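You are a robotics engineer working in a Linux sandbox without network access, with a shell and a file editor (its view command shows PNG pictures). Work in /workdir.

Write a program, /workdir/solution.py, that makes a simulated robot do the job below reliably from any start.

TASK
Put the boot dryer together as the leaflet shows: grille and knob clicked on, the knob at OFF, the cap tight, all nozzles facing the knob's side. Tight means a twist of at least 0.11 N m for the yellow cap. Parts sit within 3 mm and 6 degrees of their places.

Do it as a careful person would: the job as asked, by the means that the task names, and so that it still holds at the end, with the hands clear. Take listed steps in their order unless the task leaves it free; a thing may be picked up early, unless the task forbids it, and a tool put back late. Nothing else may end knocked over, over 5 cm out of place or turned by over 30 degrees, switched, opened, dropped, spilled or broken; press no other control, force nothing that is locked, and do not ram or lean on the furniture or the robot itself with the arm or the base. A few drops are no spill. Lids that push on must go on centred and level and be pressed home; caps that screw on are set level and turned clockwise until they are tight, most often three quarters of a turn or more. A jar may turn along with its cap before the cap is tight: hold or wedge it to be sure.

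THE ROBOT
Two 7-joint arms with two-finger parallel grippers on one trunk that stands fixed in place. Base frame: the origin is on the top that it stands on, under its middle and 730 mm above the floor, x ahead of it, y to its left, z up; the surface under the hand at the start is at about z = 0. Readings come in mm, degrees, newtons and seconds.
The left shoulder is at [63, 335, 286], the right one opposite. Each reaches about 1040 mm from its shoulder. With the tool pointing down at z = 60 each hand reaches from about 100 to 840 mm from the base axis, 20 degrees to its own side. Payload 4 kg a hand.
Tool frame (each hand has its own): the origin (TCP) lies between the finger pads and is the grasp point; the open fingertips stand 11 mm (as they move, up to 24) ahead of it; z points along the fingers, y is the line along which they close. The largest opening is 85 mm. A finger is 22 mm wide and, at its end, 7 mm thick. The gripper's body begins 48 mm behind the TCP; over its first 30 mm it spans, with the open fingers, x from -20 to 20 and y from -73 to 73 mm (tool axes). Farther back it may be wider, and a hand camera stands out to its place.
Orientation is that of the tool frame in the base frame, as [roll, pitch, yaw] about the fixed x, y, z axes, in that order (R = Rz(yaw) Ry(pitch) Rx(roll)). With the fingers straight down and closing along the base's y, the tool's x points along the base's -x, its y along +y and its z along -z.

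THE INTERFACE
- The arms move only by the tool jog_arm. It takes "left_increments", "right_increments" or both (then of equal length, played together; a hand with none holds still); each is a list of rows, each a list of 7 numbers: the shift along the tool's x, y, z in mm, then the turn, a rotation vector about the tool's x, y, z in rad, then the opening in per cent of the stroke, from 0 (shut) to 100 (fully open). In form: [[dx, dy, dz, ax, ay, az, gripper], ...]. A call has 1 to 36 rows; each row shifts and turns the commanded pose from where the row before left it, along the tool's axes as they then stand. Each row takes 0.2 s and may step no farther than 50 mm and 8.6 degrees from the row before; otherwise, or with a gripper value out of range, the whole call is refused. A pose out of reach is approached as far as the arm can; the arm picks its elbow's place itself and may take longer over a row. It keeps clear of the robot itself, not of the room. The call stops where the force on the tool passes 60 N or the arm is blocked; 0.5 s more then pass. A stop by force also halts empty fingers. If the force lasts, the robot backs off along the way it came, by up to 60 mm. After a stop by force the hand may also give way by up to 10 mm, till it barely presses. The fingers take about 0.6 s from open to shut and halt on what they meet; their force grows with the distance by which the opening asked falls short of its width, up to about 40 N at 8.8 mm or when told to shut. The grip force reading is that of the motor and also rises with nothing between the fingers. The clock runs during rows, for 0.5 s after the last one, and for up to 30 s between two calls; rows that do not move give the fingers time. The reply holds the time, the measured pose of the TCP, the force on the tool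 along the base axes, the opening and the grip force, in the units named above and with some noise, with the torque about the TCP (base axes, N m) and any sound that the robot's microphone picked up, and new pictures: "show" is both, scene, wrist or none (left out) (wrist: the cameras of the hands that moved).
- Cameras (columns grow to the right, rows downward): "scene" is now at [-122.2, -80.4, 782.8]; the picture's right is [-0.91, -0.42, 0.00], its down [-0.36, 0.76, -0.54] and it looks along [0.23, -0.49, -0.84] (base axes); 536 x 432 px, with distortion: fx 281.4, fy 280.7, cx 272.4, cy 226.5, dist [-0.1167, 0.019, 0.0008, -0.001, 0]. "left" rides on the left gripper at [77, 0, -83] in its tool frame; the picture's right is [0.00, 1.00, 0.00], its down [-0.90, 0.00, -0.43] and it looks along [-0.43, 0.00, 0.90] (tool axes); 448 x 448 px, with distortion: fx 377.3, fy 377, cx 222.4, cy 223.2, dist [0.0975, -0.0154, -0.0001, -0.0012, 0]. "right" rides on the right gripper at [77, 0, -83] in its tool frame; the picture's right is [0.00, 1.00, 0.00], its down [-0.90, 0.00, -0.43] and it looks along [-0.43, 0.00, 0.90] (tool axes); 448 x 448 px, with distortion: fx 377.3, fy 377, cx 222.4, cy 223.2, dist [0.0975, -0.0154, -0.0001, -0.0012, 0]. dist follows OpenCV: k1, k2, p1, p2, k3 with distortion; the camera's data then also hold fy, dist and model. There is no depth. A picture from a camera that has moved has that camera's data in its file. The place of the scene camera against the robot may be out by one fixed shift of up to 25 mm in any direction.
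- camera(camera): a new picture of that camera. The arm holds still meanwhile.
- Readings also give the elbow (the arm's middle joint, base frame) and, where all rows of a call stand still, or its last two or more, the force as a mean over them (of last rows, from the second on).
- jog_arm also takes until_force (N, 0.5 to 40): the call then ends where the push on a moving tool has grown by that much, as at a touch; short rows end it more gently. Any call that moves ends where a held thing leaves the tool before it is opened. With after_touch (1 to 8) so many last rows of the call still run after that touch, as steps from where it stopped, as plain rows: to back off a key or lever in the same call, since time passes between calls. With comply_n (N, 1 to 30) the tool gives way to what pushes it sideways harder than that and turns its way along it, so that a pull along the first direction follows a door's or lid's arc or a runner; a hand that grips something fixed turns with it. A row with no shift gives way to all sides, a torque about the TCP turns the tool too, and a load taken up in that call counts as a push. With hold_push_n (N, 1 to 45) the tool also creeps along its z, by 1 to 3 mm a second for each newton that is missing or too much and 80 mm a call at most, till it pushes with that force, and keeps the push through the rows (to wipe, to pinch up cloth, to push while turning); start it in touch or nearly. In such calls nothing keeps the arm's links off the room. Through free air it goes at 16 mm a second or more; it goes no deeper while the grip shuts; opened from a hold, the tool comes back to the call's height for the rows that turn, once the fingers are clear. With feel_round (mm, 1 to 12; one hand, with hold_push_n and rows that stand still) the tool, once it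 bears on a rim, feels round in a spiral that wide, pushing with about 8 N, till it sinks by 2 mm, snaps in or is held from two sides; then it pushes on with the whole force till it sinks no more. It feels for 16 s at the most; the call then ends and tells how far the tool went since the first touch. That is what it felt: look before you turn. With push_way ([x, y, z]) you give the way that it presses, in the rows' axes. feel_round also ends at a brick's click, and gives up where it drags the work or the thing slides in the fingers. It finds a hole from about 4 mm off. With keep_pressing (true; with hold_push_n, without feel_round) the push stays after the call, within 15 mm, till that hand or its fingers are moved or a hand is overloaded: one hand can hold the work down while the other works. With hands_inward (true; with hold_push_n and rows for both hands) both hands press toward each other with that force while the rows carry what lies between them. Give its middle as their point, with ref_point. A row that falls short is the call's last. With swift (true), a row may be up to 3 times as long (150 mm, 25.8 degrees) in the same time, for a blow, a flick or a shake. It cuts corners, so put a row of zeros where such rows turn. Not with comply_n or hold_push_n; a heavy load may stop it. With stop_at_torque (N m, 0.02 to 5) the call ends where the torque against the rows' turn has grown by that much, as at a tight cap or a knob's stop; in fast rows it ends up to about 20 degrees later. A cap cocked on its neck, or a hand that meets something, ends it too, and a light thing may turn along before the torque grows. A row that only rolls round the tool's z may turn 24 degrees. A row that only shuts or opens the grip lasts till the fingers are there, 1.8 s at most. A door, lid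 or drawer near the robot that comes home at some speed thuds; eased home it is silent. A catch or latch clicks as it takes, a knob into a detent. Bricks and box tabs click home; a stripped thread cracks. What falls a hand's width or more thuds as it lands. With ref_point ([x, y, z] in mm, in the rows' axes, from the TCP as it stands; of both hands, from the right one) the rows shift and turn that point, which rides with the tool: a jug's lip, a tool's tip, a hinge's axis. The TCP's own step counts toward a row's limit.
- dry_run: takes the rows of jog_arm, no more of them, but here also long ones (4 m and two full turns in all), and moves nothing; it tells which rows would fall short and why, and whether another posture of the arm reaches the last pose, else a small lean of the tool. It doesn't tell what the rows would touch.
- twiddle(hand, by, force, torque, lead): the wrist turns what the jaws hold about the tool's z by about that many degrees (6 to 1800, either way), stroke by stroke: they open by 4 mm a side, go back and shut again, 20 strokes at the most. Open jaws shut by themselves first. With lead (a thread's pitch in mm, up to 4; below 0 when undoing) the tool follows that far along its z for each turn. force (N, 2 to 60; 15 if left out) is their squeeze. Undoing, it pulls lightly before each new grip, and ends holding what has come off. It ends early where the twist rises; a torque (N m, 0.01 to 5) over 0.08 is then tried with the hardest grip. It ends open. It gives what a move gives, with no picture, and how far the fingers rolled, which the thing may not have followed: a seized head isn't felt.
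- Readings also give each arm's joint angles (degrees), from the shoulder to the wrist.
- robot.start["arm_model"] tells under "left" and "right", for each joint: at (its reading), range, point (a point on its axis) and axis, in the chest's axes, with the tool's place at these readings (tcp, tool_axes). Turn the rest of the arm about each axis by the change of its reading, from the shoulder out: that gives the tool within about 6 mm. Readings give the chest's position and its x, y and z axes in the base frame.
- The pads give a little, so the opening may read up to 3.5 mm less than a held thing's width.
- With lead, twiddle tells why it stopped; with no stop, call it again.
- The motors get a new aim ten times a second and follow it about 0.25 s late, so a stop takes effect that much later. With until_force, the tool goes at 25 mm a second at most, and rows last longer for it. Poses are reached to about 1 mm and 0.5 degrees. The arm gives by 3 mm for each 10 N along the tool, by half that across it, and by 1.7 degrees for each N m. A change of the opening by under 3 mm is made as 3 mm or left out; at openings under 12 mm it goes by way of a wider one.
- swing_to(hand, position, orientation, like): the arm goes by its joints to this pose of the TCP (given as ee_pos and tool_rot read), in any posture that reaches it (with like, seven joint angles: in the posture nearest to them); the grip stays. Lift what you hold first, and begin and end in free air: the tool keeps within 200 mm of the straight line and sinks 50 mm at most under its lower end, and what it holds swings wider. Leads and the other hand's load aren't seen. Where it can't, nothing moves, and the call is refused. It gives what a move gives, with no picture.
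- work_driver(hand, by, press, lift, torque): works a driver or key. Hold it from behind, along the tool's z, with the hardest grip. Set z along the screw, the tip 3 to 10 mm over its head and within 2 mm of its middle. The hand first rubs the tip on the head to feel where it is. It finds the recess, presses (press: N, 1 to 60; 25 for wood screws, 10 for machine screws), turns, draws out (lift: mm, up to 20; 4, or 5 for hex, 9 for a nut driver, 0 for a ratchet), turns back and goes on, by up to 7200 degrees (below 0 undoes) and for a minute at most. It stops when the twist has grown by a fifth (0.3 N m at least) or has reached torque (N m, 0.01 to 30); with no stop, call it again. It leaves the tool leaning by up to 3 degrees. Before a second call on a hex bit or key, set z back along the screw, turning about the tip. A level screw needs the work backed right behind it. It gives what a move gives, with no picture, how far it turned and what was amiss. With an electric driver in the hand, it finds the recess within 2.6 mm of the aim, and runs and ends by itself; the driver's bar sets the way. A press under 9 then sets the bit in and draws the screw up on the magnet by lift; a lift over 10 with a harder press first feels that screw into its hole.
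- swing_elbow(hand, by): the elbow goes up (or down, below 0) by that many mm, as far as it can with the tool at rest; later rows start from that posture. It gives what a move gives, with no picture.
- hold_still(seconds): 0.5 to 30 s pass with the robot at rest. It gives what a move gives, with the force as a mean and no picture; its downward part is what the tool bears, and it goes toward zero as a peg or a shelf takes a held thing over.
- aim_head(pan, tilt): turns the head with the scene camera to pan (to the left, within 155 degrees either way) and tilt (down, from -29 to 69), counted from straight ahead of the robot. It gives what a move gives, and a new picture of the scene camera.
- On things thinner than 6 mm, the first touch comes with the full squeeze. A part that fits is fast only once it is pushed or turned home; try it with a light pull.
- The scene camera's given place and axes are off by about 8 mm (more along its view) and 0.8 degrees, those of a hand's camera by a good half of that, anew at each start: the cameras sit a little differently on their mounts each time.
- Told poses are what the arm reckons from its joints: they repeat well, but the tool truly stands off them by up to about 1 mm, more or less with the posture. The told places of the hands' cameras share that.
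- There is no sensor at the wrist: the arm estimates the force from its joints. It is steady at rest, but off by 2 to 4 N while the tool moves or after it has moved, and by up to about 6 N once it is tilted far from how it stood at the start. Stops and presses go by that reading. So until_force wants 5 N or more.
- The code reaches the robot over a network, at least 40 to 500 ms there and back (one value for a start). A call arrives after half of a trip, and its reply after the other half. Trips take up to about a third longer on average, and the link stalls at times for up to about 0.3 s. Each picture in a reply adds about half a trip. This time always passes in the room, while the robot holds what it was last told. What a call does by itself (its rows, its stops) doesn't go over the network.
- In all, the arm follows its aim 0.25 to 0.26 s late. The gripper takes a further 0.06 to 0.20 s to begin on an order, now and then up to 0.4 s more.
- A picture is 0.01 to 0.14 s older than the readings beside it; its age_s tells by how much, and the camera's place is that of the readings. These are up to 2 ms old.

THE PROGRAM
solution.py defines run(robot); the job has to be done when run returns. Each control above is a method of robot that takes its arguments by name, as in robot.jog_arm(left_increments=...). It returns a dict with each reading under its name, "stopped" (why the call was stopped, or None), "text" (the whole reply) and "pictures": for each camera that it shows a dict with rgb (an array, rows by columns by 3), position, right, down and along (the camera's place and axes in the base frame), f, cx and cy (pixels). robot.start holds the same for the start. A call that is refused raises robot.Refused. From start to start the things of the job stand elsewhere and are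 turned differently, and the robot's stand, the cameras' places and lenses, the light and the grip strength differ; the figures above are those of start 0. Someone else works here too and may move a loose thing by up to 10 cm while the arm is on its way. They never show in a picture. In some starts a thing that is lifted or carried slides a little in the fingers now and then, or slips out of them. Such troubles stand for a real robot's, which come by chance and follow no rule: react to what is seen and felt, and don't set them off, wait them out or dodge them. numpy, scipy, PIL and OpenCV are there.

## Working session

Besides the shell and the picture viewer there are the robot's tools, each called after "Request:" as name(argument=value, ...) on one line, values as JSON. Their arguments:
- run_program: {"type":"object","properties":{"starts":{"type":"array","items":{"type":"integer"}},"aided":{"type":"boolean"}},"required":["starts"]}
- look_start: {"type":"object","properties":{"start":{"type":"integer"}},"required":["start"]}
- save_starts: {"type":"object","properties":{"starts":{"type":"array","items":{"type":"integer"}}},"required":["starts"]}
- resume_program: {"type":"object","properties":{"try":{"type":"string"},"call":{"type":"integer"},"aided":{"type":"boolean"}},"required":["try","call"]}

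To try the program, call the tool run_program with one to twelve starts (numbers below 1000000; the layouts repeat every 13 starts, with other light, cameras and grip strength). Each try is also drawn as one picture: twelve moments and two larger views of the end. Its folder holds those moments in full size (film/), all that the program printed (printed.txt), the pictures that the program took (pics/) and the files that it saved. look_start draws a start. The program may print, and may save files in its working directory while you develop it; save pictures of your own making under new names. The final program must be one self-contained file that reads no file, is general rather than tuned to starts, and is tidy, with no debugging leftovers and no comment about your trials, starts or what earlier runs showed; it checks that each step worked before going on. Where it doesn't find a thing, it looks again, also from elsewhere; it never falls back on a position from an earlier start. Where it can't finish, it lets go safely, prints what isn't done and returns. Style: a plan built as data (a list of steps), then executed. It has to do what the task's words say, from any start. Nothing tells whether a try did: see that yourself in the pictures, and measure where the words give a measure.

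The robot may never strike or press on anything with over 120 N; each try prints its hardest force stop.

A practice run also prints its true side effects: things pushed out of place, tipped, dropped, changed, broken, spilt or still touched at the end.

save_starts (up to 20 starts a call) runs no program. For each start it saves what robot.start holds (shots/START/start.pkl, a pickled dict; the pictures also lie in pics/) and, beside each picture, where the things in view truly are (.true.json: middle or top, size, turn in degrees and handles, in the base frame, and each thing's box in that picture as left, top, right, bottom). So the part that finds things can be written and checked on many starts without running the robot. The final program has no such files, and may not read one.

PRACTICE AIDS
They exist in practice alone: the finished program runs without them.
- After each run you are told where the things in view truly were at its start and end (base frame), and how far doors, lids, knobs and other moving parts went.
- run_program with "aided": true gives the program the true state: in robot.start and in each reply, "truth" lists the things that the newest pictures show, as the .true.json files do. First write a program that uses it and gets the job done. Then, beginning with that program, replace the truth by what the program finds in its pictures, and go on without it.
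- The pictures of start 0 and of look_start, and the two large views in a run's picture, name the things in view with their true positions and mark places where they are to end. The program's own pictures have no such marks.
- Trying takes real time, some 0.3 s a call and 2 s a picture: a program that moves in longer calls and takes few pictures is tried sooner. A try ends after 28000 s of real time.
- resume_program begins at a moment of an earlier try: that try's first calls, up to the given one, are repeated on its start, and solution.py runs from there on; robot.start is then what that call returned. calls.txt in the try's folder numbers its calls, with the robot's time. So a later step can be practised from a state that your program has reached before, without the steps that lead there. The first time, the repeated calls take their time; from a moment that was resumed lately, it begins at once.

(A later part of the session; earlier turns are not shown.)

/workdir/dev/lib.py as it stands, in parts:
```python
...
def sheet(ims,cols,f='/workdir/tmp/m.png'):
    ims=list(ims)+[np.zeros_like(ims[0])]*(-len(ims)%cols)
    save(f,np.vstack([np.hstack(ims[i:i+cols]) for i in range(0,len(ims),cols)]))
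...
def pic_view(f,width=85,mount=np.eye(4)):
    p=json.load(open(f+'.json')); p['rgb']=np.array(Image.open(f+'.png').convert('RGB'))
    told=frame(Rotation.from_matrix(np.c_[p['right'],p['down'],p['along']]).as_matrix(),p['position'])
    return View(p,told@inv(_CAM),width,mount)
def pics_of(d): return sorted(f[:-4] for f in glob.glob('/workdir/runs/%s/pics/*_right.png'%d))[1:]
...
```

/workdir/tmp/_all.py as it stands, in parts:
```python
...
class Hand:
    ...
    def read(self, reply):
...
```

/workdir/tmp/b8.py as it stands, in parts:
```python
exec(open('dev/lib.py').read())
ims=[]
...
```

View /workdir/tmp/m.png

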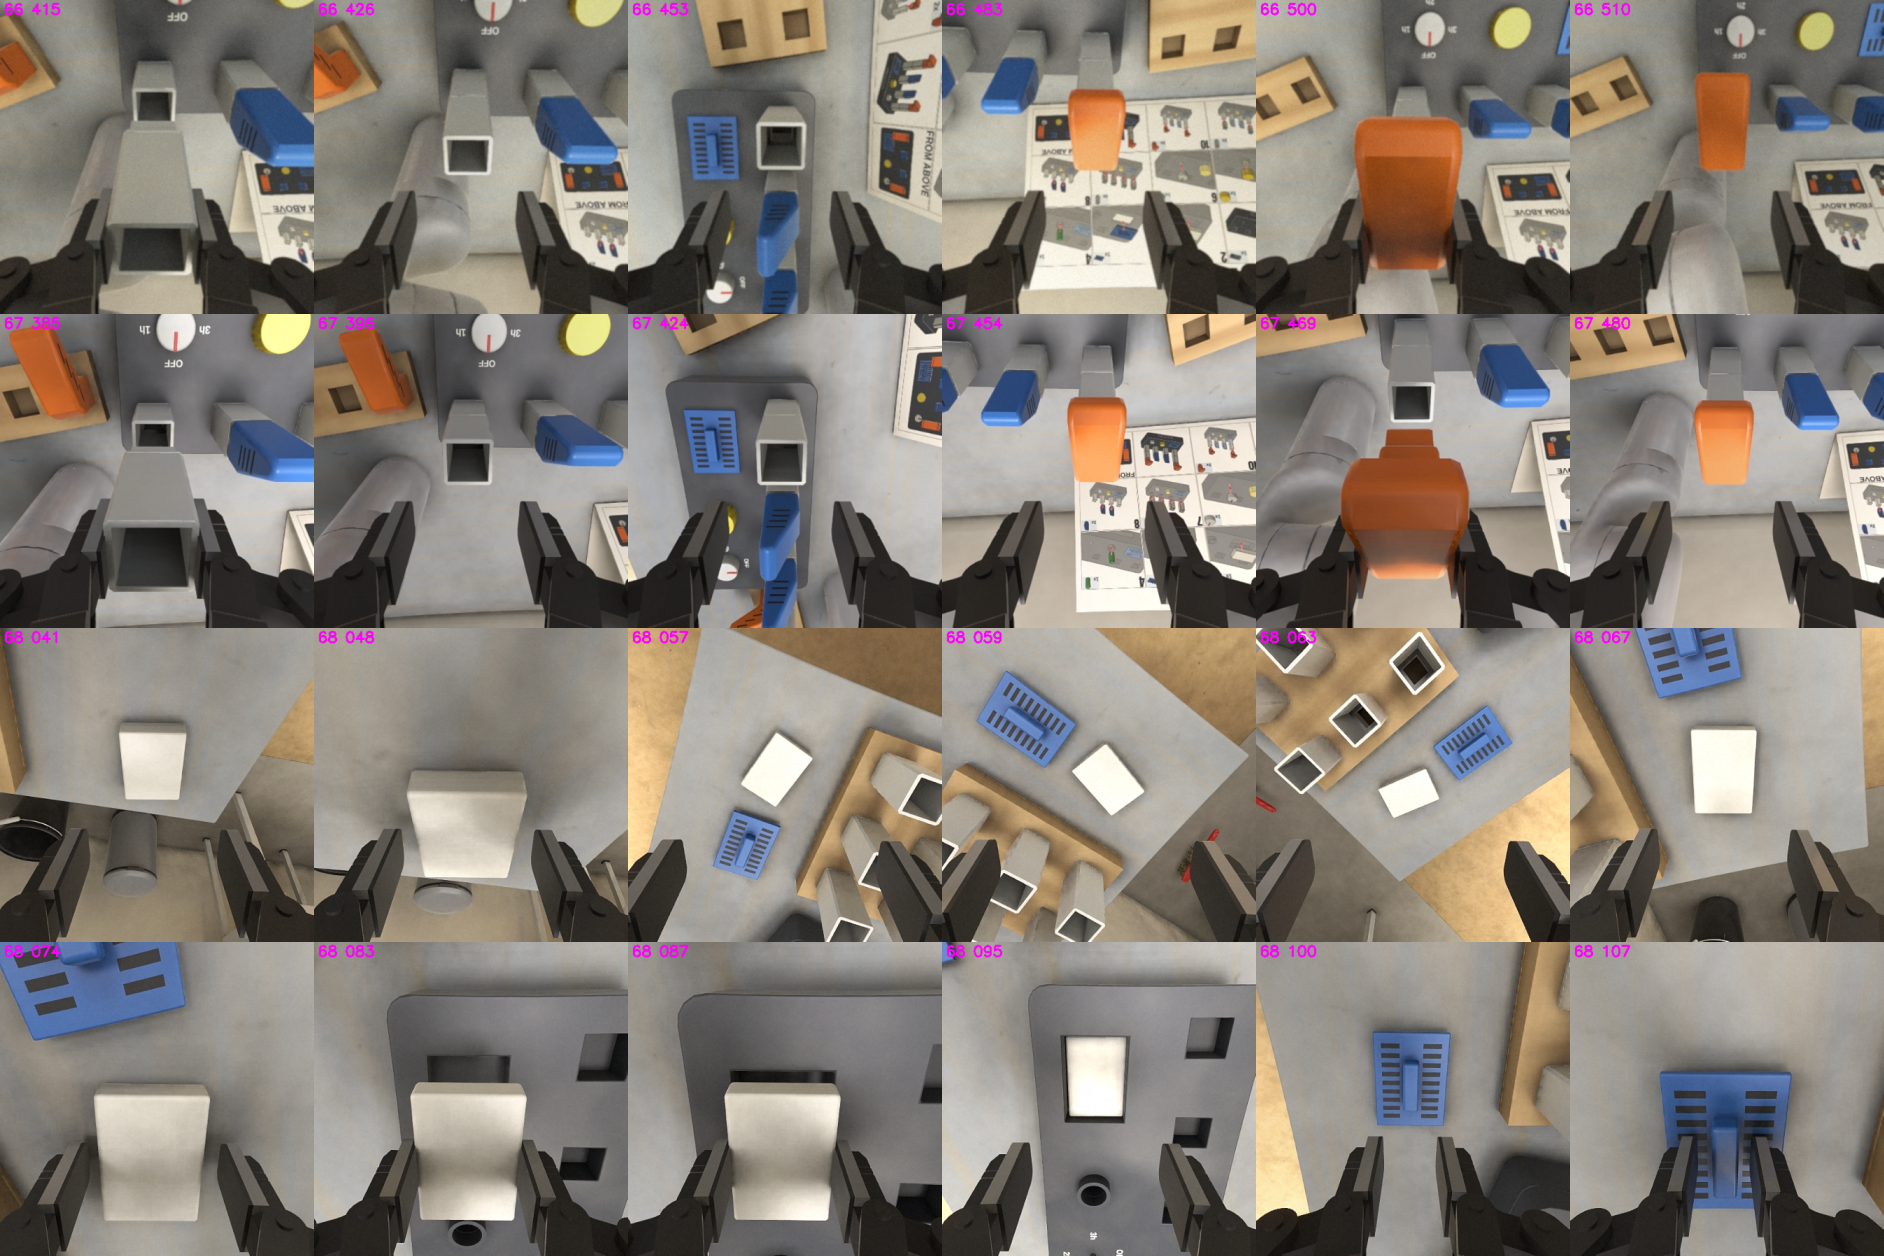

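Request:
run_program(starts=[72,73,74,75,76,77,78])

```text
start 72: the program ran to its end; ended at 772 s after 448 calls; force stops 0; side effects: none; picture: runs/046_start72/film.png
truly, at the start (base frame, mm): fan housing middle [233.0, -481.0, 38.0], turned 85.0 degrees; air duct middle [285.0, -844.0, 51.0], turned 102.0 degrees; air duct middle [206.0, -861.0, 51.0], turned 102.0 degrees; air duct middle [270.0, -774.0, 51.0], turned 102.0 degrees; air duct middle [192.0, -790.0, 51.0], turned 102.0 degrees; air duct middle [255.0, -703.0, 51.0], turned 102.0 degrees; air duct middle [177.0, -720.0, 51.0], turned 102.0 degrees; orange boot nozzle middle [199.0, -245.0, 56.0], turned 93.0 degrees; blue shoe nozzle middle [172.0, -178.0, 59.0], turned 93.0 degrees; orange boot nozzle middle [192.0, -109.0, 56.0], turned 93.0 degrees; blue shoe nozzle middle [166.0, -42.0, 59.0], turned 93.0 degrees; white filter middle [406.0, -878.0, 8.0], turned 89.0 degrees; green scent capsule middle [381.0, -350.0, 21.0], turned 106.0 degrees; blue grille middle [375.0, -747.0, 12.0], turned 90.0 degrees; yellow cap middle [336.0, -252.0, 13.0], turned 123.0 degrees; timer knob middle [274.0, -31.0, 9.0], turned 163.0 degrees
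truly, at the end (base frame, mm): fan housing middle [234.0, -481.0, 38.0], turned 85.0 degrees; air duct middle [199.0, -354.0, 160.0], turned 85.0 degrees; air duct middle [179.0, -602.0, 160.0], turned -5.0 degrees; air duct middle [185.0, -522.0, 90.0], turned 85.0 degrees; air duct middle [179.0, -602.0, 90.0], turned 85.0 degrees; air duct middle [199.0, -353.0, 90.0], turned 175.0 degrees; air duct middle [193.0, -433.0, 90.0], turned 175.0 degrees; blue shoe nozzle middle [186.0, -522.0, 168.0], turned 85.0 degrees; orange boot nozzle middle [222.0, -356.0, 235.0], turned 85.0 degrees; blue shoe nozzle middle [193.0, -433.0, 168.0], turned 85.0 degrees; blue grille middle [264.0, -574.0, 71.0], turned 85.0 degrees; yellow cap middle [273.0, -469.0, 78.0], turned 75.0 degrees; timer knob middle [280.0, -380.0, 75.0], turned 85.0 degrees; red side board middle [390.0, 170.0, 43.0], turned 90.0 degrees; red side board middle [336.0, 170.0, 43.0], turned 90.0 degrees; divider middle [282.0, 170.0, 43.0], turned 90.0 degrees
Trying again to set the knob on the shaft: the knob was not where it had been seen.
The boot dryer is put together.

start 73: the program ran to its end; ended at 862 s after 475 calls; force stops 0; side effects: none; picture: runs/046_start73/film.png
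truly, at the start (base frame, mm): fan housing middle [252.0, -486.0, 38.0], turned 92.0 degrees; air duct middle [281.0, -881.0, 51.0], turned 101.0 degrees; air duct middle [203.0, -897.0, 51.0], turned 101.0 degrees; air duct middle [267.0, -811.0, 51.0], turned 101.0 degrees; air duct middle [188.0, -827.0, 51.0], turned 101.0 degrees; air duct middle [253.0, -740.0, 51.0], turned 101.0 degrees; air duct middle [174.0, -756.0, 51.0], turned 101.0 degrees; orange boot nozzle middle [243.0, -204.0, 56.0], turned 102.0 degrees; blue shoe nozzle middle [205.0, -143.0, 59.0], turned 102.0 degrees; orange boot nozzle middle [213.0, -71.0, 56.0], turned 102.0 degrees; blue shoe nozzle middle [176.0, -10.0, 59.0], turned 102.0 degrees; white filter middle [400.0, -874.0, 8.0], turned 93.0 degrees; green scent capsule middle [418.0, -243.0, 21.0], turned 83.0 degrees; blue grille middle [393.0, -713.0, 12.0], turned 88.0 degrees; yellow cap middle [329.0, -144.0, 13.0], turned 77.0 degrees; timer knob middle [361.0, -56.0, 9.0], turned 142.0 degrees
truly, at the end (base frame, mm): fan housing middle [252.0, -486.0, 38.0], turned 92.0 degrees; air duct middle [203.0, -362.0, 160.0], turned 92.0 degrees; air duct middle [211.0, -613.0, 160.0], turned 91.0 degrees; air duct middle [208.0, -532.0, 90.0], turned 92.0 degrees; air duct middle [211.0, -613.0, 90.0], turned 92.0 degrees; air duct middle [203.0, -362.0, 90.0], turned -178.0 degrees; air duct middle [206.0, -443.0, 90.0], turned -178.0 degrees; blue shoe nozzle middle [208.0, -532.0, 168.0], turned 92.0 degrees; orange boot nozzle middle [227.0, -361.0, 235.0], turned 92.0 degrees; blue shoe nozzle middle [205.0, -443.0, 168.0], turned 92.0 degrees; green scent capsule middle [289.0, -470.0, 64.0], turned 40.0 degrees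; blue grille middle [293.0, -575.0, 71.0], turned 92.0 degrees; yellow cap middle [289.0, -470.0, 78.0], turned 20.0 degrees; timer knob middle [286.0, -380.0, 75.0], turned 92.0 degrees; red side board middle [390.0, 170.0, 43.0], turned 90.0 degrees; red side board middle [336.0, 170.0, 43.0], turned 90.0 degrees
Trying again to lay the filter in the recess: the filter slipped out of the fingers.
The boot dryer is put together.

start 74: the program ran to its end; ended at 812 s after 438 calls; force stops 0; side effects: none; picture: runs/046_start74/film.png
truly, at the start (base frame, mm): fan housing middle [180.0, -582.0, 38.0], turned 96.0 degrees; air duct middle [218.0, -983.0, 51.0], turned 92.0 degrees; air duct middle [138.0, -985.0, 51.0], turned 92.0 degrees; air duct middle [216.0, -911.0, 51.0], turned 92.0 degrees; air duct middle [136.0, -913.0, 51.0], turned 92.0 degrees; air duct middle [214.0, -839.0, 51.0], turned 92.0 degrees; air duct middle [134.0, -841.0, 51.0], turned 92.0 degrees; orange boot nozzle middle [254.0, -353.0, 56.0], turned 106.0 degrees; blue shoe nozzle middle [214.0, -294.0, 59.0], turned 106.0 degrees; orange boot nozzle middle [217.0, -222.0, 56.0], turned 106.0 degrees; blue shoe nozzle middle [176.0, -163.0, 59.0], turned 106.0 degrees; white filter middle [354.0, -931.0, 8.0], turned 75.0 degrees; green scent capsule middle [378.0, -345.0, 21.0], turned 109.0 degrees; blue grille middle [380.0, -712.0, 12.0], turned 59.0 degrees; yellow cap middle [402.0, -233.0, 13.0], turned 106.0 degrees; timer knob middle [387.0, -149.0, 9.0], turned 161.0 degrees
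truly, at the end (base frame, mm): fan housing middle [181.0, -581.0, 38.0], turned 96.0 degrees; air duct middle [150.0, -710.0, 160.0], turned 96.0 degrees; air duct middle [123.0, -462.0, 160.0], turned 96.0 degrees; air duct middle [150.0, -710.0, 90.0], turned 96.0 degrees; air duct middle [141.0, -631.0, 90.0], turned 96.0 degrees; air duct middle [131.0, -541.0, 90.0], turned 97.0 degrees; air duct middle [122.0, -462.0, 90.0], turned 96.0 degrees; orange boot nozzle middle [173.0, -708.0, 235.0], turned 96.0 degrees; blue shoe nozzle middle [141.0, -631.0, 168.0], turned 96.0 degrees; orange boot nozzle middle [145.0, -460.0, 235.0], turned 96.0 degrees; blue shoe nozzle middle [131.0, -541.0, 168.0], turned 97.0 degrees; blue grille middle [229.0, -666.0, 71.0], turned 96.0 degrees; yellow cap middle [217.0, -562.0, 78.0], turned 38.0 degrees; timer knob middle [207.0, -473.0, 75.0], turned 96.0 degrees; red side board middle [390.0, 70.0, 43.0], turned 90.0 degrees; red side board middle [336.0, 70.0, 43.0], turned 90.0 degrees
The boot dryer is put together.

start 75: the program ran to its end; ended at 837 s after 454 calls; force stops 0; side effects: none; picture: runs/046_start75/film.png
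truly, at the start (base frame, mm): fan housing middle [208.0, -573.0, 38.0], turned 104.0 degrees; air duct middle [241.0, -1000.0, 51.0], turned 80.0 degrees; air duct middle [163.0, -986.0, 51.0], turned 80.0 degrees; air duct middle [255.0, -930.0, 51.0], turned 80.0 degrees; air duct middle [176.0, -915.0, 51.0], turned 80.0 degrees; air duct middle [268.0, -859.0, 51.0], turned 80.0 degrees; air duct middle [189.0, -844.0, 51.0], turned 80.0 degrees; orange boot nozzle middle [279.0, -326.0, 56.0], turned 97.0 degrees; blue shoe nozzle middle [249.0, -261.0, 59.0], turned 97.0 degrees; orange boot nozzle middle [264.0, -191.0, 56.0], turned 97.0 degrees; blue shoe nozzle middle [233.0, -126.0, 59.0], turned 97.0 degrees; white filter middle [389.0, -988.0, 8.0], turned 85.0 degrees; green scent capsule middle [413.0, -427.0, 21.0], turned 126.0 degrees; blue grille middle [384.0, -850.0, 12.0], turned 113.0 degrees; yellow cap middle [381.0, -321.0, 13.0], turned 72.0 degrees; timer knob middle [345.0, -124.0, 9.0], turned 144.0 degrees
truly, at the end (base frame, mm): fan housing middle [208.0, -573.0, 38.0], turned 104.0 degrees; air duct middle [195.0, -705.0, 160.0], turned 104.0 degrees; air duct middle [135.0, -463.0, 160.0], turned 104.0 degrees; air duct middle [195.0, -705.0, 90.0], turned 104.0 degrees; air duct middle [176.0, -627.0, 90.0], turned 104.0 degrees; air duct middle [154.0, -540.0, 90.0], turned 104.0 degrees; air duct middle [135.0, -463.0, 90.0], turned 104.0 degrees; orange boot nozzle middle [217.0, -700.0, 235.0], turned 104.0 degrees; blue shoe nozzle middle [176.0, -627.0, 168.0], turned 103.0 degrees; orange boot nozzle middle [156.0, -457.0, 235.0], turned 104.0 degrees; blue shoe nozzle middle [154.0, -540.0, 168.0], turned 104.0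 degrees; blue grille middle [267.0, -651.0, 71.0], turned 104.0 degrees; yellow cap middle [242.0, -549.0, 78.0], turned 26.0 degrees; timer knob middle [220.0, -462.0, 75.0], turned 104.0 degrees; red side board middle [390.0, 70.0, 43.0], turned 90.0 degrees; red side board middle [336.0, 70.0, 43.0], turned 90.0 degrees
Trying again to set the knob on the shaft: the knob was not where it had been seen.
The boot dryer is put together.

start 76: the program ran to its end; ended at 869 s after 434 calls; force stops 0; side effects: none; picture: runs/046_start76/film.png
truly, at the start (base frame, mm): fan housing middle [210.0, -481.0, 38.0], turned 92.0 degrees; air duct middle [276.0, -858.0, 51.0], turned 91.0 degrees; air duct middle [196.0, -859.0, 51.0], turned 91.0 degrees; air duct middle [275.0, -786.0, 51.0], turned 91.0 degrees; air duct middle [195.0, -787.0, 51.0], turned 91.0 degrees; air duct middle [274.0, -714.0, 51.0], turned 91.0 degrees; air duct middle [194.0, -715.0, 51.0], turned 91.0 degrees; orange boot nozzle middle [278.0, -247.0, 56.0], turned 103.0 degrees; blue shoe nozzle middle [241.0, -186.0, 59.0], turned 103.0 degrees; orange boot nozzle middle [248.0, -115.0, 56.0], turned 103.0 degrees; blue shoe nozzle middle [211.0, -53.0, 59.0], turned 103.0 degrees; white filter middle [368.0, -771.0, 8.0], turned 89.0 degrees; green scent capsule middle [408.0, -289.0, 21.0], turned 104.0 degrees; blue grille middle [377.0, -645.0, 12.0], turned 86.0 degrees; yellow cap middle [406.0, -172.0, 13.0], turned 114.0 degrees; timer knob middle [340.0, -49.0, 9.0], turned 140.0 degrees
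truly, at the end (base frame, mm): fan housing middle [210.0, -481.0, 38.0], turned 92.0 degrees; air duct middle [170.0, -607.0, 160.0], turned 2.0 degrees; air duct middle [161.0, -357.0, 160.0], turned 92.0 degrees; air duct middle [170.0, -607.0, 90.0], turned 92.0 degrees; air duct middle [168.0, -527.0, 90.0], turned 92.0 degrees; air duct middle [164.0, -437.0, 90.0], turned 92.0 degrees; air duct middle [161.0, -357.0, 90.0], turned -178.0 degrees; blue shoe nozzle middle [167.0, -527.0, 168.0], turned 92.0 degrees; orange boot nozzle middle [184.0, -357.0, 235.0], turned 92.0 degrees; blue shoe nozzle middle [164.0, -437.0, 168.0], turned 92.0 degrees; blue grille middle [252.0, -569.0, 71.0], turned 93.0 degrees; yellow cap middle [248.0, -464.0, 78.0], turned 43.0 degrees; timer knob middle [244.0, -374.0, 75.0], turned 93.0 degrees; red side board middle [390.0, 170.0, 43.0], turned 90.0 degrees; red side board middle [336.0, 170.0, 43.0], turned 90.0 degrees; divider middle [282.0, 170.0, 43.0], turned 90.0 degrees
The boot dryer is put together.

start 77: the program ran to its end; ended at 763 s after 434 calls; force stops 0; side effects: none; picture: runs/046_start77/film.png
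truly, at the start (base frame, mm): fan housing middle [193.0, -609.0, 38.0], turned 97.0 degrees; air duct middle [208.0, -991.0, 51.0], turned 93.0 degrees; air duct middle [128.0, -996.0, 51.0], turned 93.0 degrees; air duct middle [204.0, -919.0, 51.0], turned 93.0 degrees; air duct middle [124.0, -924.0, 51.0], turned 93.0 degrees; air duct middle [200.0, -848.0, 51.0], turned 93.0 degrees; air duct middle [120.0, -852.0, 51.0], turned 93.0 degrees; orange boot nozzle middle [274.0, -363.0, 56.0], turned 93.0 degrees; blue shoe nozzle middle [247.0, -296.0, 59.0], turned 93.0 degrees; orange boot nozzle middle [267.0, -227.0, 56.0], turned 93.0 degrees; blue shoe nozzle middle [241.0, -160.0, 59.0], turned 93.0 degrees; white filter middle [398.0, -865.0, 8.0], turned 93.0 degrees; green scent capsule middle [388.0, -441.0, 21.0], turned 105.0 degrees; yellow cap middle [356.0, -258.0, 13.0], turned 123.0 degrees; timer knob middle [375.0, -140.0, 9.0], turned 156.0 degrees; red side board middle [390.0, 70.0, 43.0], turned 90.0 degrees
truly, at the end (base frame, mm): fan housing middle [193.0, -609.0, 38.0], turned 98.0 degrees; air duct middle [165.0, -739.0, 160.0], turned 97.0 degrees; air duct middle [132.0, -491.0, 160.0], turned 97.0 degrees; air duct middle [154.0, -660.0, 90.0], turned 97.0 degrees; air duct middle [165.0, -739.0, 90.0], turned 98.0 degrees; air duct middle [142.0, -570.0, 90.0], turned 98.0 degrees; air duct middle [132.0, -491.0, 90.0], turned 97.0 degrees; orange boot nozzle middle [188.0, -736.0, 235.0], turned 97.0 degrees; blue shoe nozzle middle [154.0, -659.0, 168.0], turned 98.0 degrees; orange boot nozzle middle [155.0, -488.0, 235.0], turned 97.0 degrees; blue shoe nozzle middle [143.0, -570.0, 168.0], turned 98.0 degrees;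 blue grille middle [242.0, -693.0, 71.0], turned 98.0 degrees; yellow cap middle [228.0, -589.0, 78.0], turned 56.0 degrees; timer knob middle [216.0, -500.0, 75.0], turned 98.0 degrees; red side board middle [390.0, 70.0, 43.0], turned 90.0 degrees; red side board middle [336.0, 70.0, 43.0], turned 90.0 degrees
The boot dryer is put together.

start 78: the program ran to its end; ended at 818 s after 446 calls; force stops 0; side effects: none; picture: runs/046_start78/film.png
truly, at the start (base frame, mm): fan housing middle [219.0, -591.0, 38.0], turned 109.0 degrees; air duct middle [281.0, -1003.0, 51.0], turned 88.0 degrees; air duct middle [202.0, -1001.0, 51.0], turned 88.0 degrees; air duct middle [284.0, -931.0, 51.0], turned 88.0 degrees; air duct middle [204.0, -929.0, 51.0], turned 88.0 degrees; air duct middle [286.0, -860.0, 51.0], turned 88.0 degrees; air duct middle [206.0, -857.0, 51.0], turned 88.0 degrees; orange boot nozzle middle [191.0, -306.0, 56.0], turned 85.0 degrees; blue shoe nozzle middle [175.0, -236.0, 59.0], turned 85.0 degrees; orange boot nozzle middle [204.0, -170.0, 56.0], turned 85.0 degrees; blue shoe nozzle middle [187.0, -100.0, 59.0], turned 85.0 degrees; white filter middle [402.0, -954.0, 8.0], turned 96.0 degrees; green scent capsule middle [409.0, -394.0, 21.0], turned 61.0 degrees; blue grille middle [387.0, -856.0, 12.0], turned 97.0 degrees; yellow cap middle [286.0, -351.0, 13.0], turned 116.0 degrees; timer knob middle [293.0, -214.0, 9.0], turned 169.0 degrees
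truly, at the end (base frame, mm): fan housing middle [219.0, -591.0, 38.0], turned 109.0 degrees; air duct middle [218.0, -724.0, 160.0], turned 109.0 degrees; air duct middle [135.0, -489.0, 160.0], turned 110.0 degrees; air duct middle [218.0, -724.0, 90.0], turned 109.0 degrees; air duct middle [192.0, -648.0, 90.0], turned 110.0 degrees; air duct middle [162.0, -563.0, 90.0], turned 109.0 degrees; air duct middle [135.0, -488.0, 90.0], turned 109.0 degrees; orange boot nozzle middle [239.0, -716.0, 235.0], turned 109.0 degrees; blue shoe nozzle middle [191.0, -648.0, 168.0], turned 110.0 degrees; orange boot nozzle middle [157.0, -481.0, 235.0], turned 110.0 degrees; blue shoe nozzle middle [162.0, -563.0, 168.0], turned 110.0 degrees; blue grille middle [285.0, -663.0, 71.0], turned 109.0 degrees; yellow cap middle [250.0, -564.0, 78.0], turned 62.0 degrees; timer knob middle [220.0, -479.0, 75.0], turned 109.0 degrees; red side board middle [390.0, 70.0, 43.0], turned 90.0 degrees; red side board middle [336.0, 70.0, 43.0], turned 90.0 degrees
The boot dryer is put together.
```

```bash
cd /workdir && ls runs/046_start72/film; cat > tmp/b9.py <<'E'
exec(open('dev/lib.py').read())
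ims=[]
def add(f,t):
    im=np.array(Image.open(f+'.png').convert('RGB')); cv2.putText(im,t,(5,20),0,.7,(255,0,255),2); ims.append(cv2.resize(im,None,fx=.7,fy=.7,interpolation=cv2.INTER_AREA))
for s in (72,73,76):
    F=pics_of('046_start%d'%s)
    for i in (-6,-1): add(F[i],'%d %s'%(s,F[i][-9:-6]))
F=pics_of('046_start73')
for i in range(10,22): add(F[i],'73 %s'%F[i][-9:-6])
for s in (72,75):
    F=pics_of('046_start%d'%s)
    T=[pic_view(f).tool for f in F[:60]]
    k=next(i for i in range(12,58) if T[i][2,3]>215 and T[i+1][2,3]>215 and T[i-1][2,3]<150)
    for i in (k-2,k-1,k+1): add(F[i],'%d %s'%(s,F[i][-9:-6]))
sheet(ims,6)
E
python3 tmp/b9.py
```

```text
00_0s.png
01_28s.png
02_78s.png
03_104s.png
04_134s.png
05_169s.png
06_223s.png
07_340s.png
08_424s.png
09_525s.png
10_651s.png
11_772s.png
```

View /workdir/tmp/m.png

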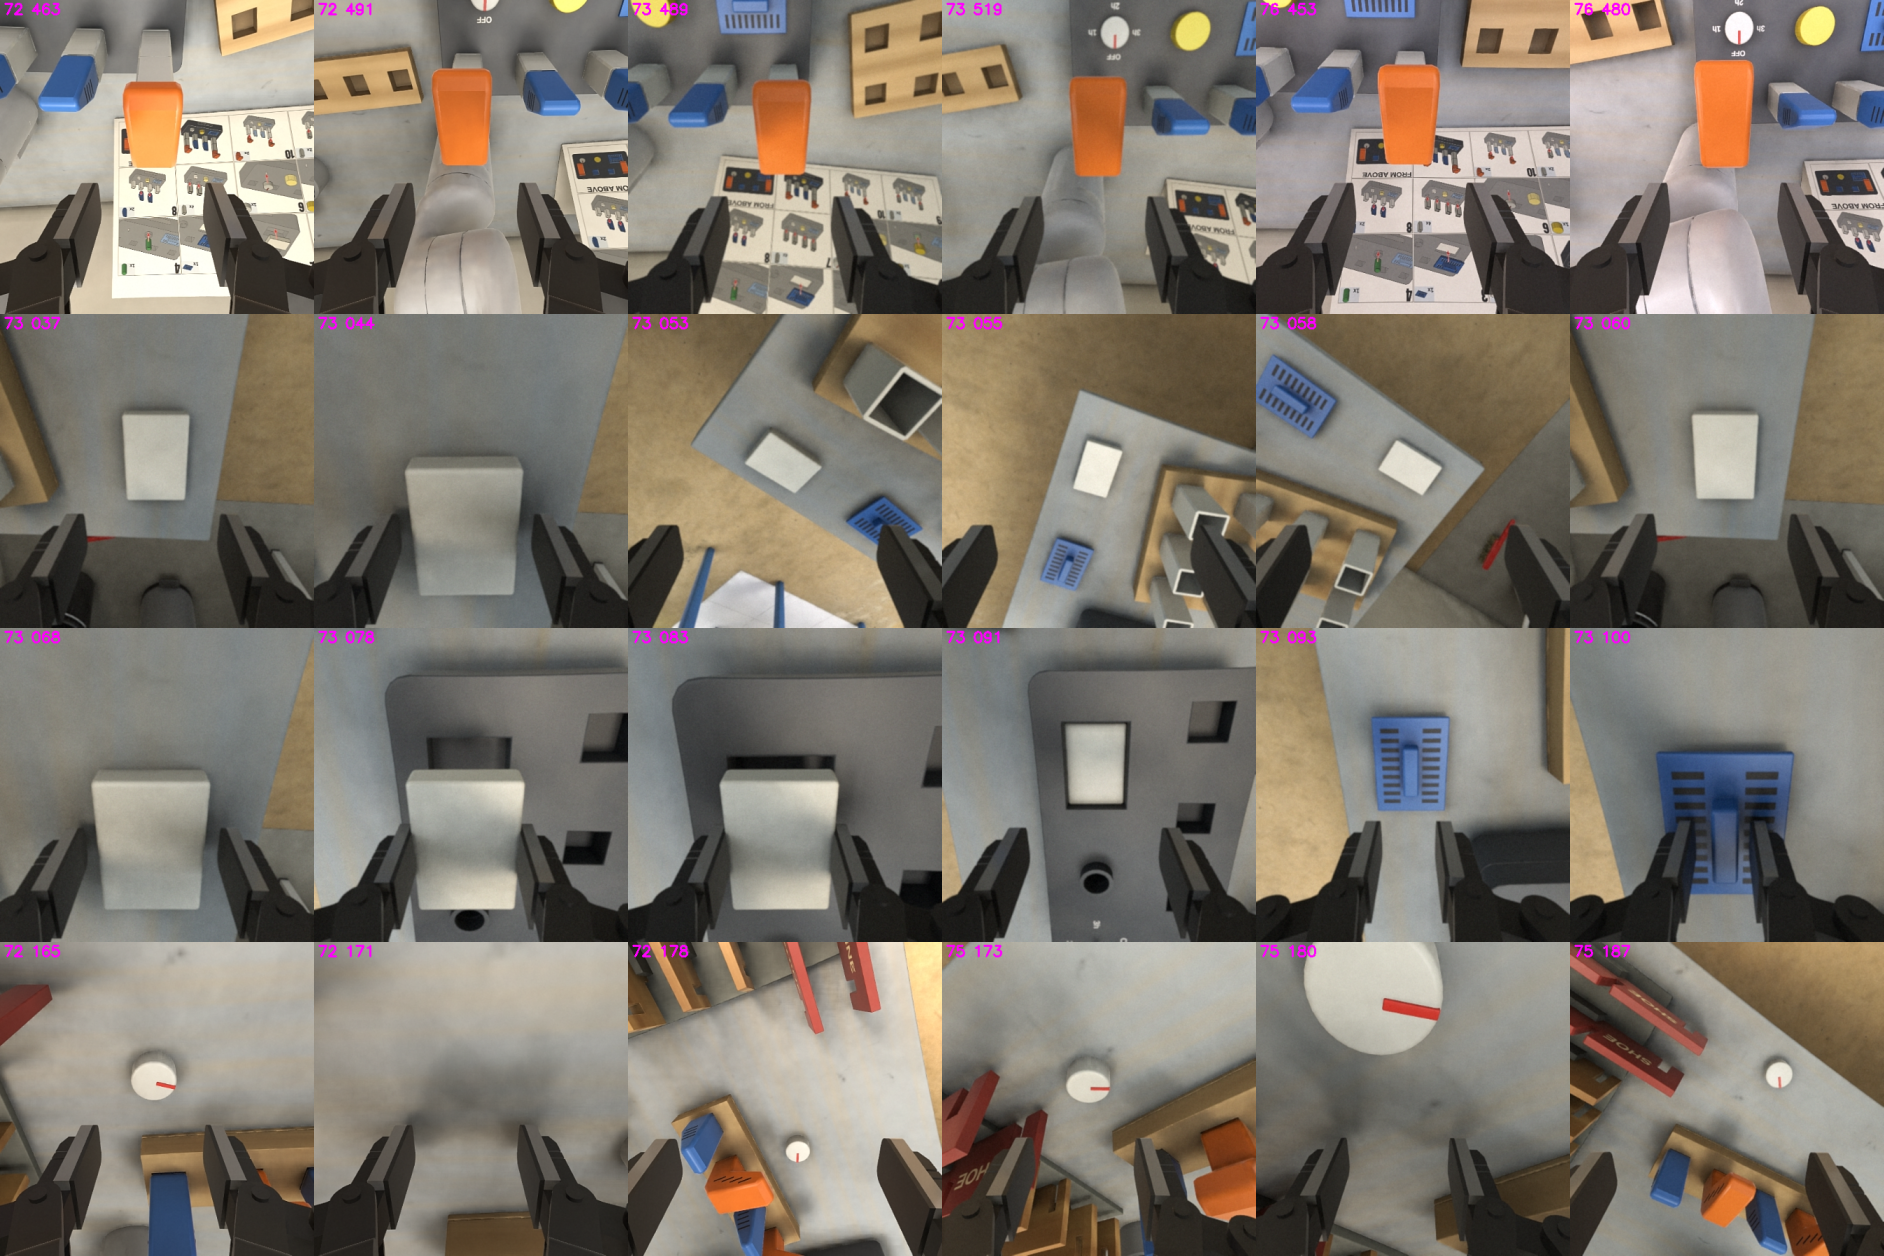

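View /workdir/runs/046_start73/film.png

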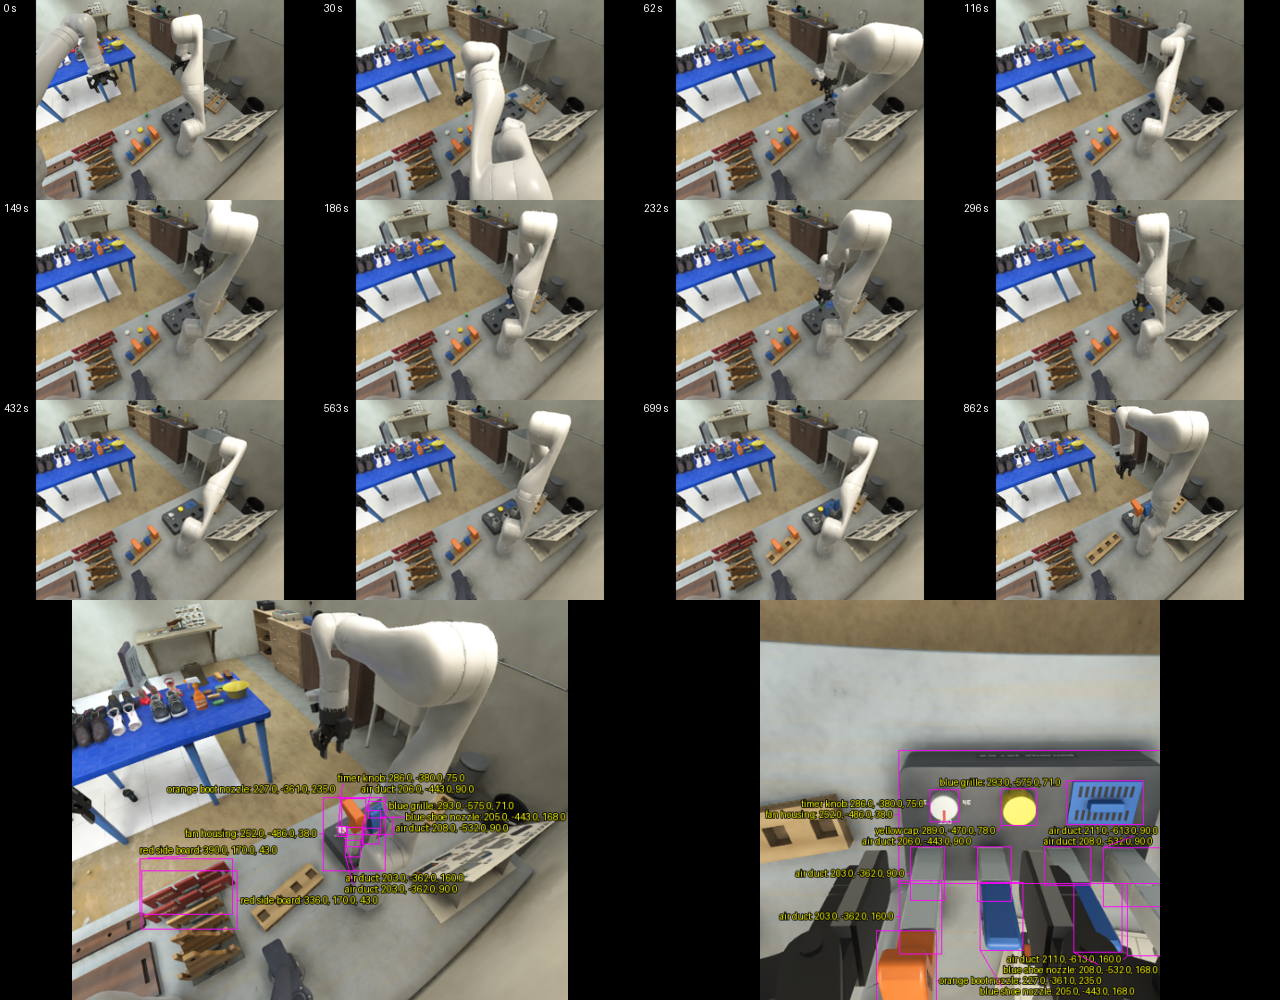

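```bash
cd /workdir && grep -H "slipped" runs/0[2-4]*/printed.txt | sed 's/Trying again to//' | cut -c1-150 | head -70; for s in 045_start68 046_start73; do awk '{printf "%s:%.1f%s ", $1, $2-p, ($4=="jog_arm"?"":$4); p=$2}' runs/$s/calls.txt | tr ' ' '\n' | sed -n '25,60p' | tr '\n' ' '; echo; done
```

```text
runs/020_start35/printed.txt:#90  put the capsule in the neck: the capsule slipped out of the fingers.
runs/021_start6/printed.txt:#39  lay the filter in the recess: the filter slipped out of the fingers.
runs/021_start8/printed.txt:#39  lay the filter in the recess: the filter slipped out of the fingers.
runs/022_start0/printed.txt:#69  set the grille over the filter: the grille slipped out of the fingers.
runs/022_start0/printed.txt:#178  set the knob on the shaft: the knob slipped out of the fingers.
runs/022_start0/printed.txt:#351  plug a shoe nozzle onto column 3: the shoe nozzle slipped out of the fingers.
runs/022_start0/printed.txt:#425  plug a duct onto column 1: the duct slipped out of the fingers.
runs/022_start0/printed.txt:#471  plug a boot nozzle onto column 1: the boot nozzle slipped out of the fingers.
runs/022_start1/printed.txt:#40  lay the filter in the recess: the filter slipped out of the fingers.
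runs/022_start1/printed.txt:#177  set the knob on the shaft: the knob slipped out of the fingers.
runs/022_start1/printed.txt:#254  plug a duct onto column 4: the duct slipped out of the fingers.
runs/022_start1/printed.txt:#300  plug a duct onto column 3: the duct slipped out of the fingers.
runs/022_start1/printed.txt:#394  plug a shoe nozzle onto column 2: the shoe nozzle slipped out of the fingers.
runs/022_start2/printed.txt:#66  set the grille over the filter: the grille slipped out of the fingers.
runs/022_start3/printed.txt:#41  lay the filter in the recess: the filter slipped out of the fingers.
runs/022_start3/printed.txt:#175  set the knob on the shaft: the knob slipped out of the fingers.
runs/022_start4/printed.txt:#40  lay the filter in the recess: the filter slipped out of the fingers.
runs/022_start4/printed.txt:#224  plug a duct onto column 3: the duct slipped out of the fingers.
runs/022_start5/printed.txt:#236  plug a duct onto column 2: the duct slipped out of the fingers.
runs/022_start5/printed.txt:#281  plug a duct onto column 1: the duct slipped out of the fingers.
runs/022_start5/printed.txt:#325  plug a shoe nozzle onto column 2: the shoe nozzle slipped out of the fingers.
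runs/024_start10/printed.txt:#133  set the cap on the neck: the cap slipped out of the fingers.
runs/024_start12/printed.txt:#172  set the knob on the shaft: the knob slipped out of the fingers.
runs/024_start6/printed.txt:#173  set the knob on the shaft: the knob slipped out of the fingers.
runs/024_start7/printed.txt:#39  lay the filter in the recess: the filter slipped out of the fingers.
runs/024_start7/printed.txt:#140  set the cap on the neck: the cap slipped out of the fingers.
runs/024_start8/printed.txt:#244  set the knob on the shaft: the knob slipped out of the fingers.
runs/025_start1/printed.txt:#94  put the capsule in the neck: the capsule slipped out of the fingers.
runs/027_start39/printed.txt: plug a shoe nozzle onto column 3: the shoe nozzle slipped out of the fingers.
runs/027_start39/printed.txt: plug a boot nozzle onto column 1: the boot nozzle slipped out of the fingers.
runs/029_start1/printed.txt:#41  lay the filter in the recess: the filter slipped out of the fingers.
runs/029_start1/printed.txt:#138  set the cap on the neck: the cap slipped out of the fingers.
runs/029_start2/printed.txt:#151  set the knob on the shaft: the knob slipped out of the fingers.
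runs/029_start2/printed.txt:#225  plug a duct onto column 3: the duct slipped out of the fingers.
runs/029_start2/printed.txt:#323  plug a shoe nozzle onto column 2: the shoe nozzle slipped out of the fingers.
runs/029_start2/printed.txt:#374  plug a shoe nozzle onto column 2: the shoe nozzle slipped out of the fingers.
runs/029_start2/printed.txt:#430  plug a shoe nozzle onto column 3: the shoe nozzle slipped out of the fingers.
runs/029_start2/printed.txt:#558  plug a boot nozzle onto column 4: the boot nozzle slipped out of the fingers.
runs/029_start39/printed.txt:#40  lay the filter in the recess: the filter slipped out of the fingers.
runs/029_start39/printed.txt:#206  plug a duct onto column 4: the duct slipped out of the fingers.
runs/029_start39/printed.txt:#340  plug a shoe nozzle onto column 2: the shoe nozzle slipped out of the fingers.
runs/029_start39/printed.txt:#560  plug a boot nozzle onto column 4: the boot nozzle slipped out of the fingers.
runs/029_start4/printed.txt:#90  put the capsule in the neck: the capsule slipped out of the fingers.
runs/029_start4/printed.txt:#137  set the cap on the neck: the cap slipped out of the fingers.
runs/029_start4/printed.txt:#247  plug a duct onto column 4: the duct slipped out of the fingers.
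runs/029_start4/printed.txt:#289  plug a duct onto column 3: the duct slipped out of the fingers.
runs/029_start4/printed.txt:#405  plug a shoe nozzle onto column 3: the shoe nozzle slipped out of the fingers.
runs/029_start4/printed.txt:#477  plug a duct onto column 1: the duct slipped out of the fingers.
runs/029_start7/printed.txt:#135  set the cap on the neck: the cap slipped out of the fingers.
runs/029_start7/printed.txt:#322  plug a shoe nozzle onto column 2: the shoe nozzle slipped out of the fingers.
runs/029_start8/printed.txt:#151  set the knob on the shaft: the knob slipped out of the fingers.
runs/029_start8/printed.txt:#249  plug a duct onto column 2: the duct slipped out of the fingers.
runs/029_start8/printed.txt:#295  plug a duct onto column 1: the duct slipped out of the fingers.
runs/029_start8/printed.txt:#337  plug a shoe nozzle onto column 2: the shoe nozzle slipped out of the fingers.
runs/040_start55/printed.txt: put the capsule in the neck: the capsule slipped out of the fingers.
runs/045_start68/printed.txt: lay the filter in the recess: the filter slipped out of the fingers.
runs/046_start73/printed.txt: lay the filter in the recess: the filter slipped out of the fingers.
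25:7.6 26:0.8 27:23.6 28:17.1swing_to 29:3.4 30:0.9 31:1.2 32:2.6 33:1.1 34:1.1 35:1.0 36:0.9 37:2.2 38:1.5 39:1.1 40:3.2 41:1.7 42:5.2 43:0.9 44:4.0 45:0.9 46:8.0 47:0.8 48:1.0 49:10.6 50:1.8 51:0.9 52:1.2 53:2.8 54:1.0 55:1.1 56:1.1 57:0.9 58:2.0 59:1.5 60:1.2 
25:3.8 26:0.8 27:22.5 28:0.7 29:1.1 30:2.5 31:1.0 32:1.0 33:0.9 34:0.8 35:2.1 36:1.3 37:1.1 38:1.4 39:1.3 40:7.2 41:0.7 42:3.2 43:0.8 44:4.0 45:0.8 46:4.6 47:0.8 48:1.0 49:2.5 50:1.0 51:1.0 52:1.0 53:0.8 54:2.1 55:1.3 56:1.0 57:5.4 58:10.4swing_to 59:3.4 60:1.0 
```

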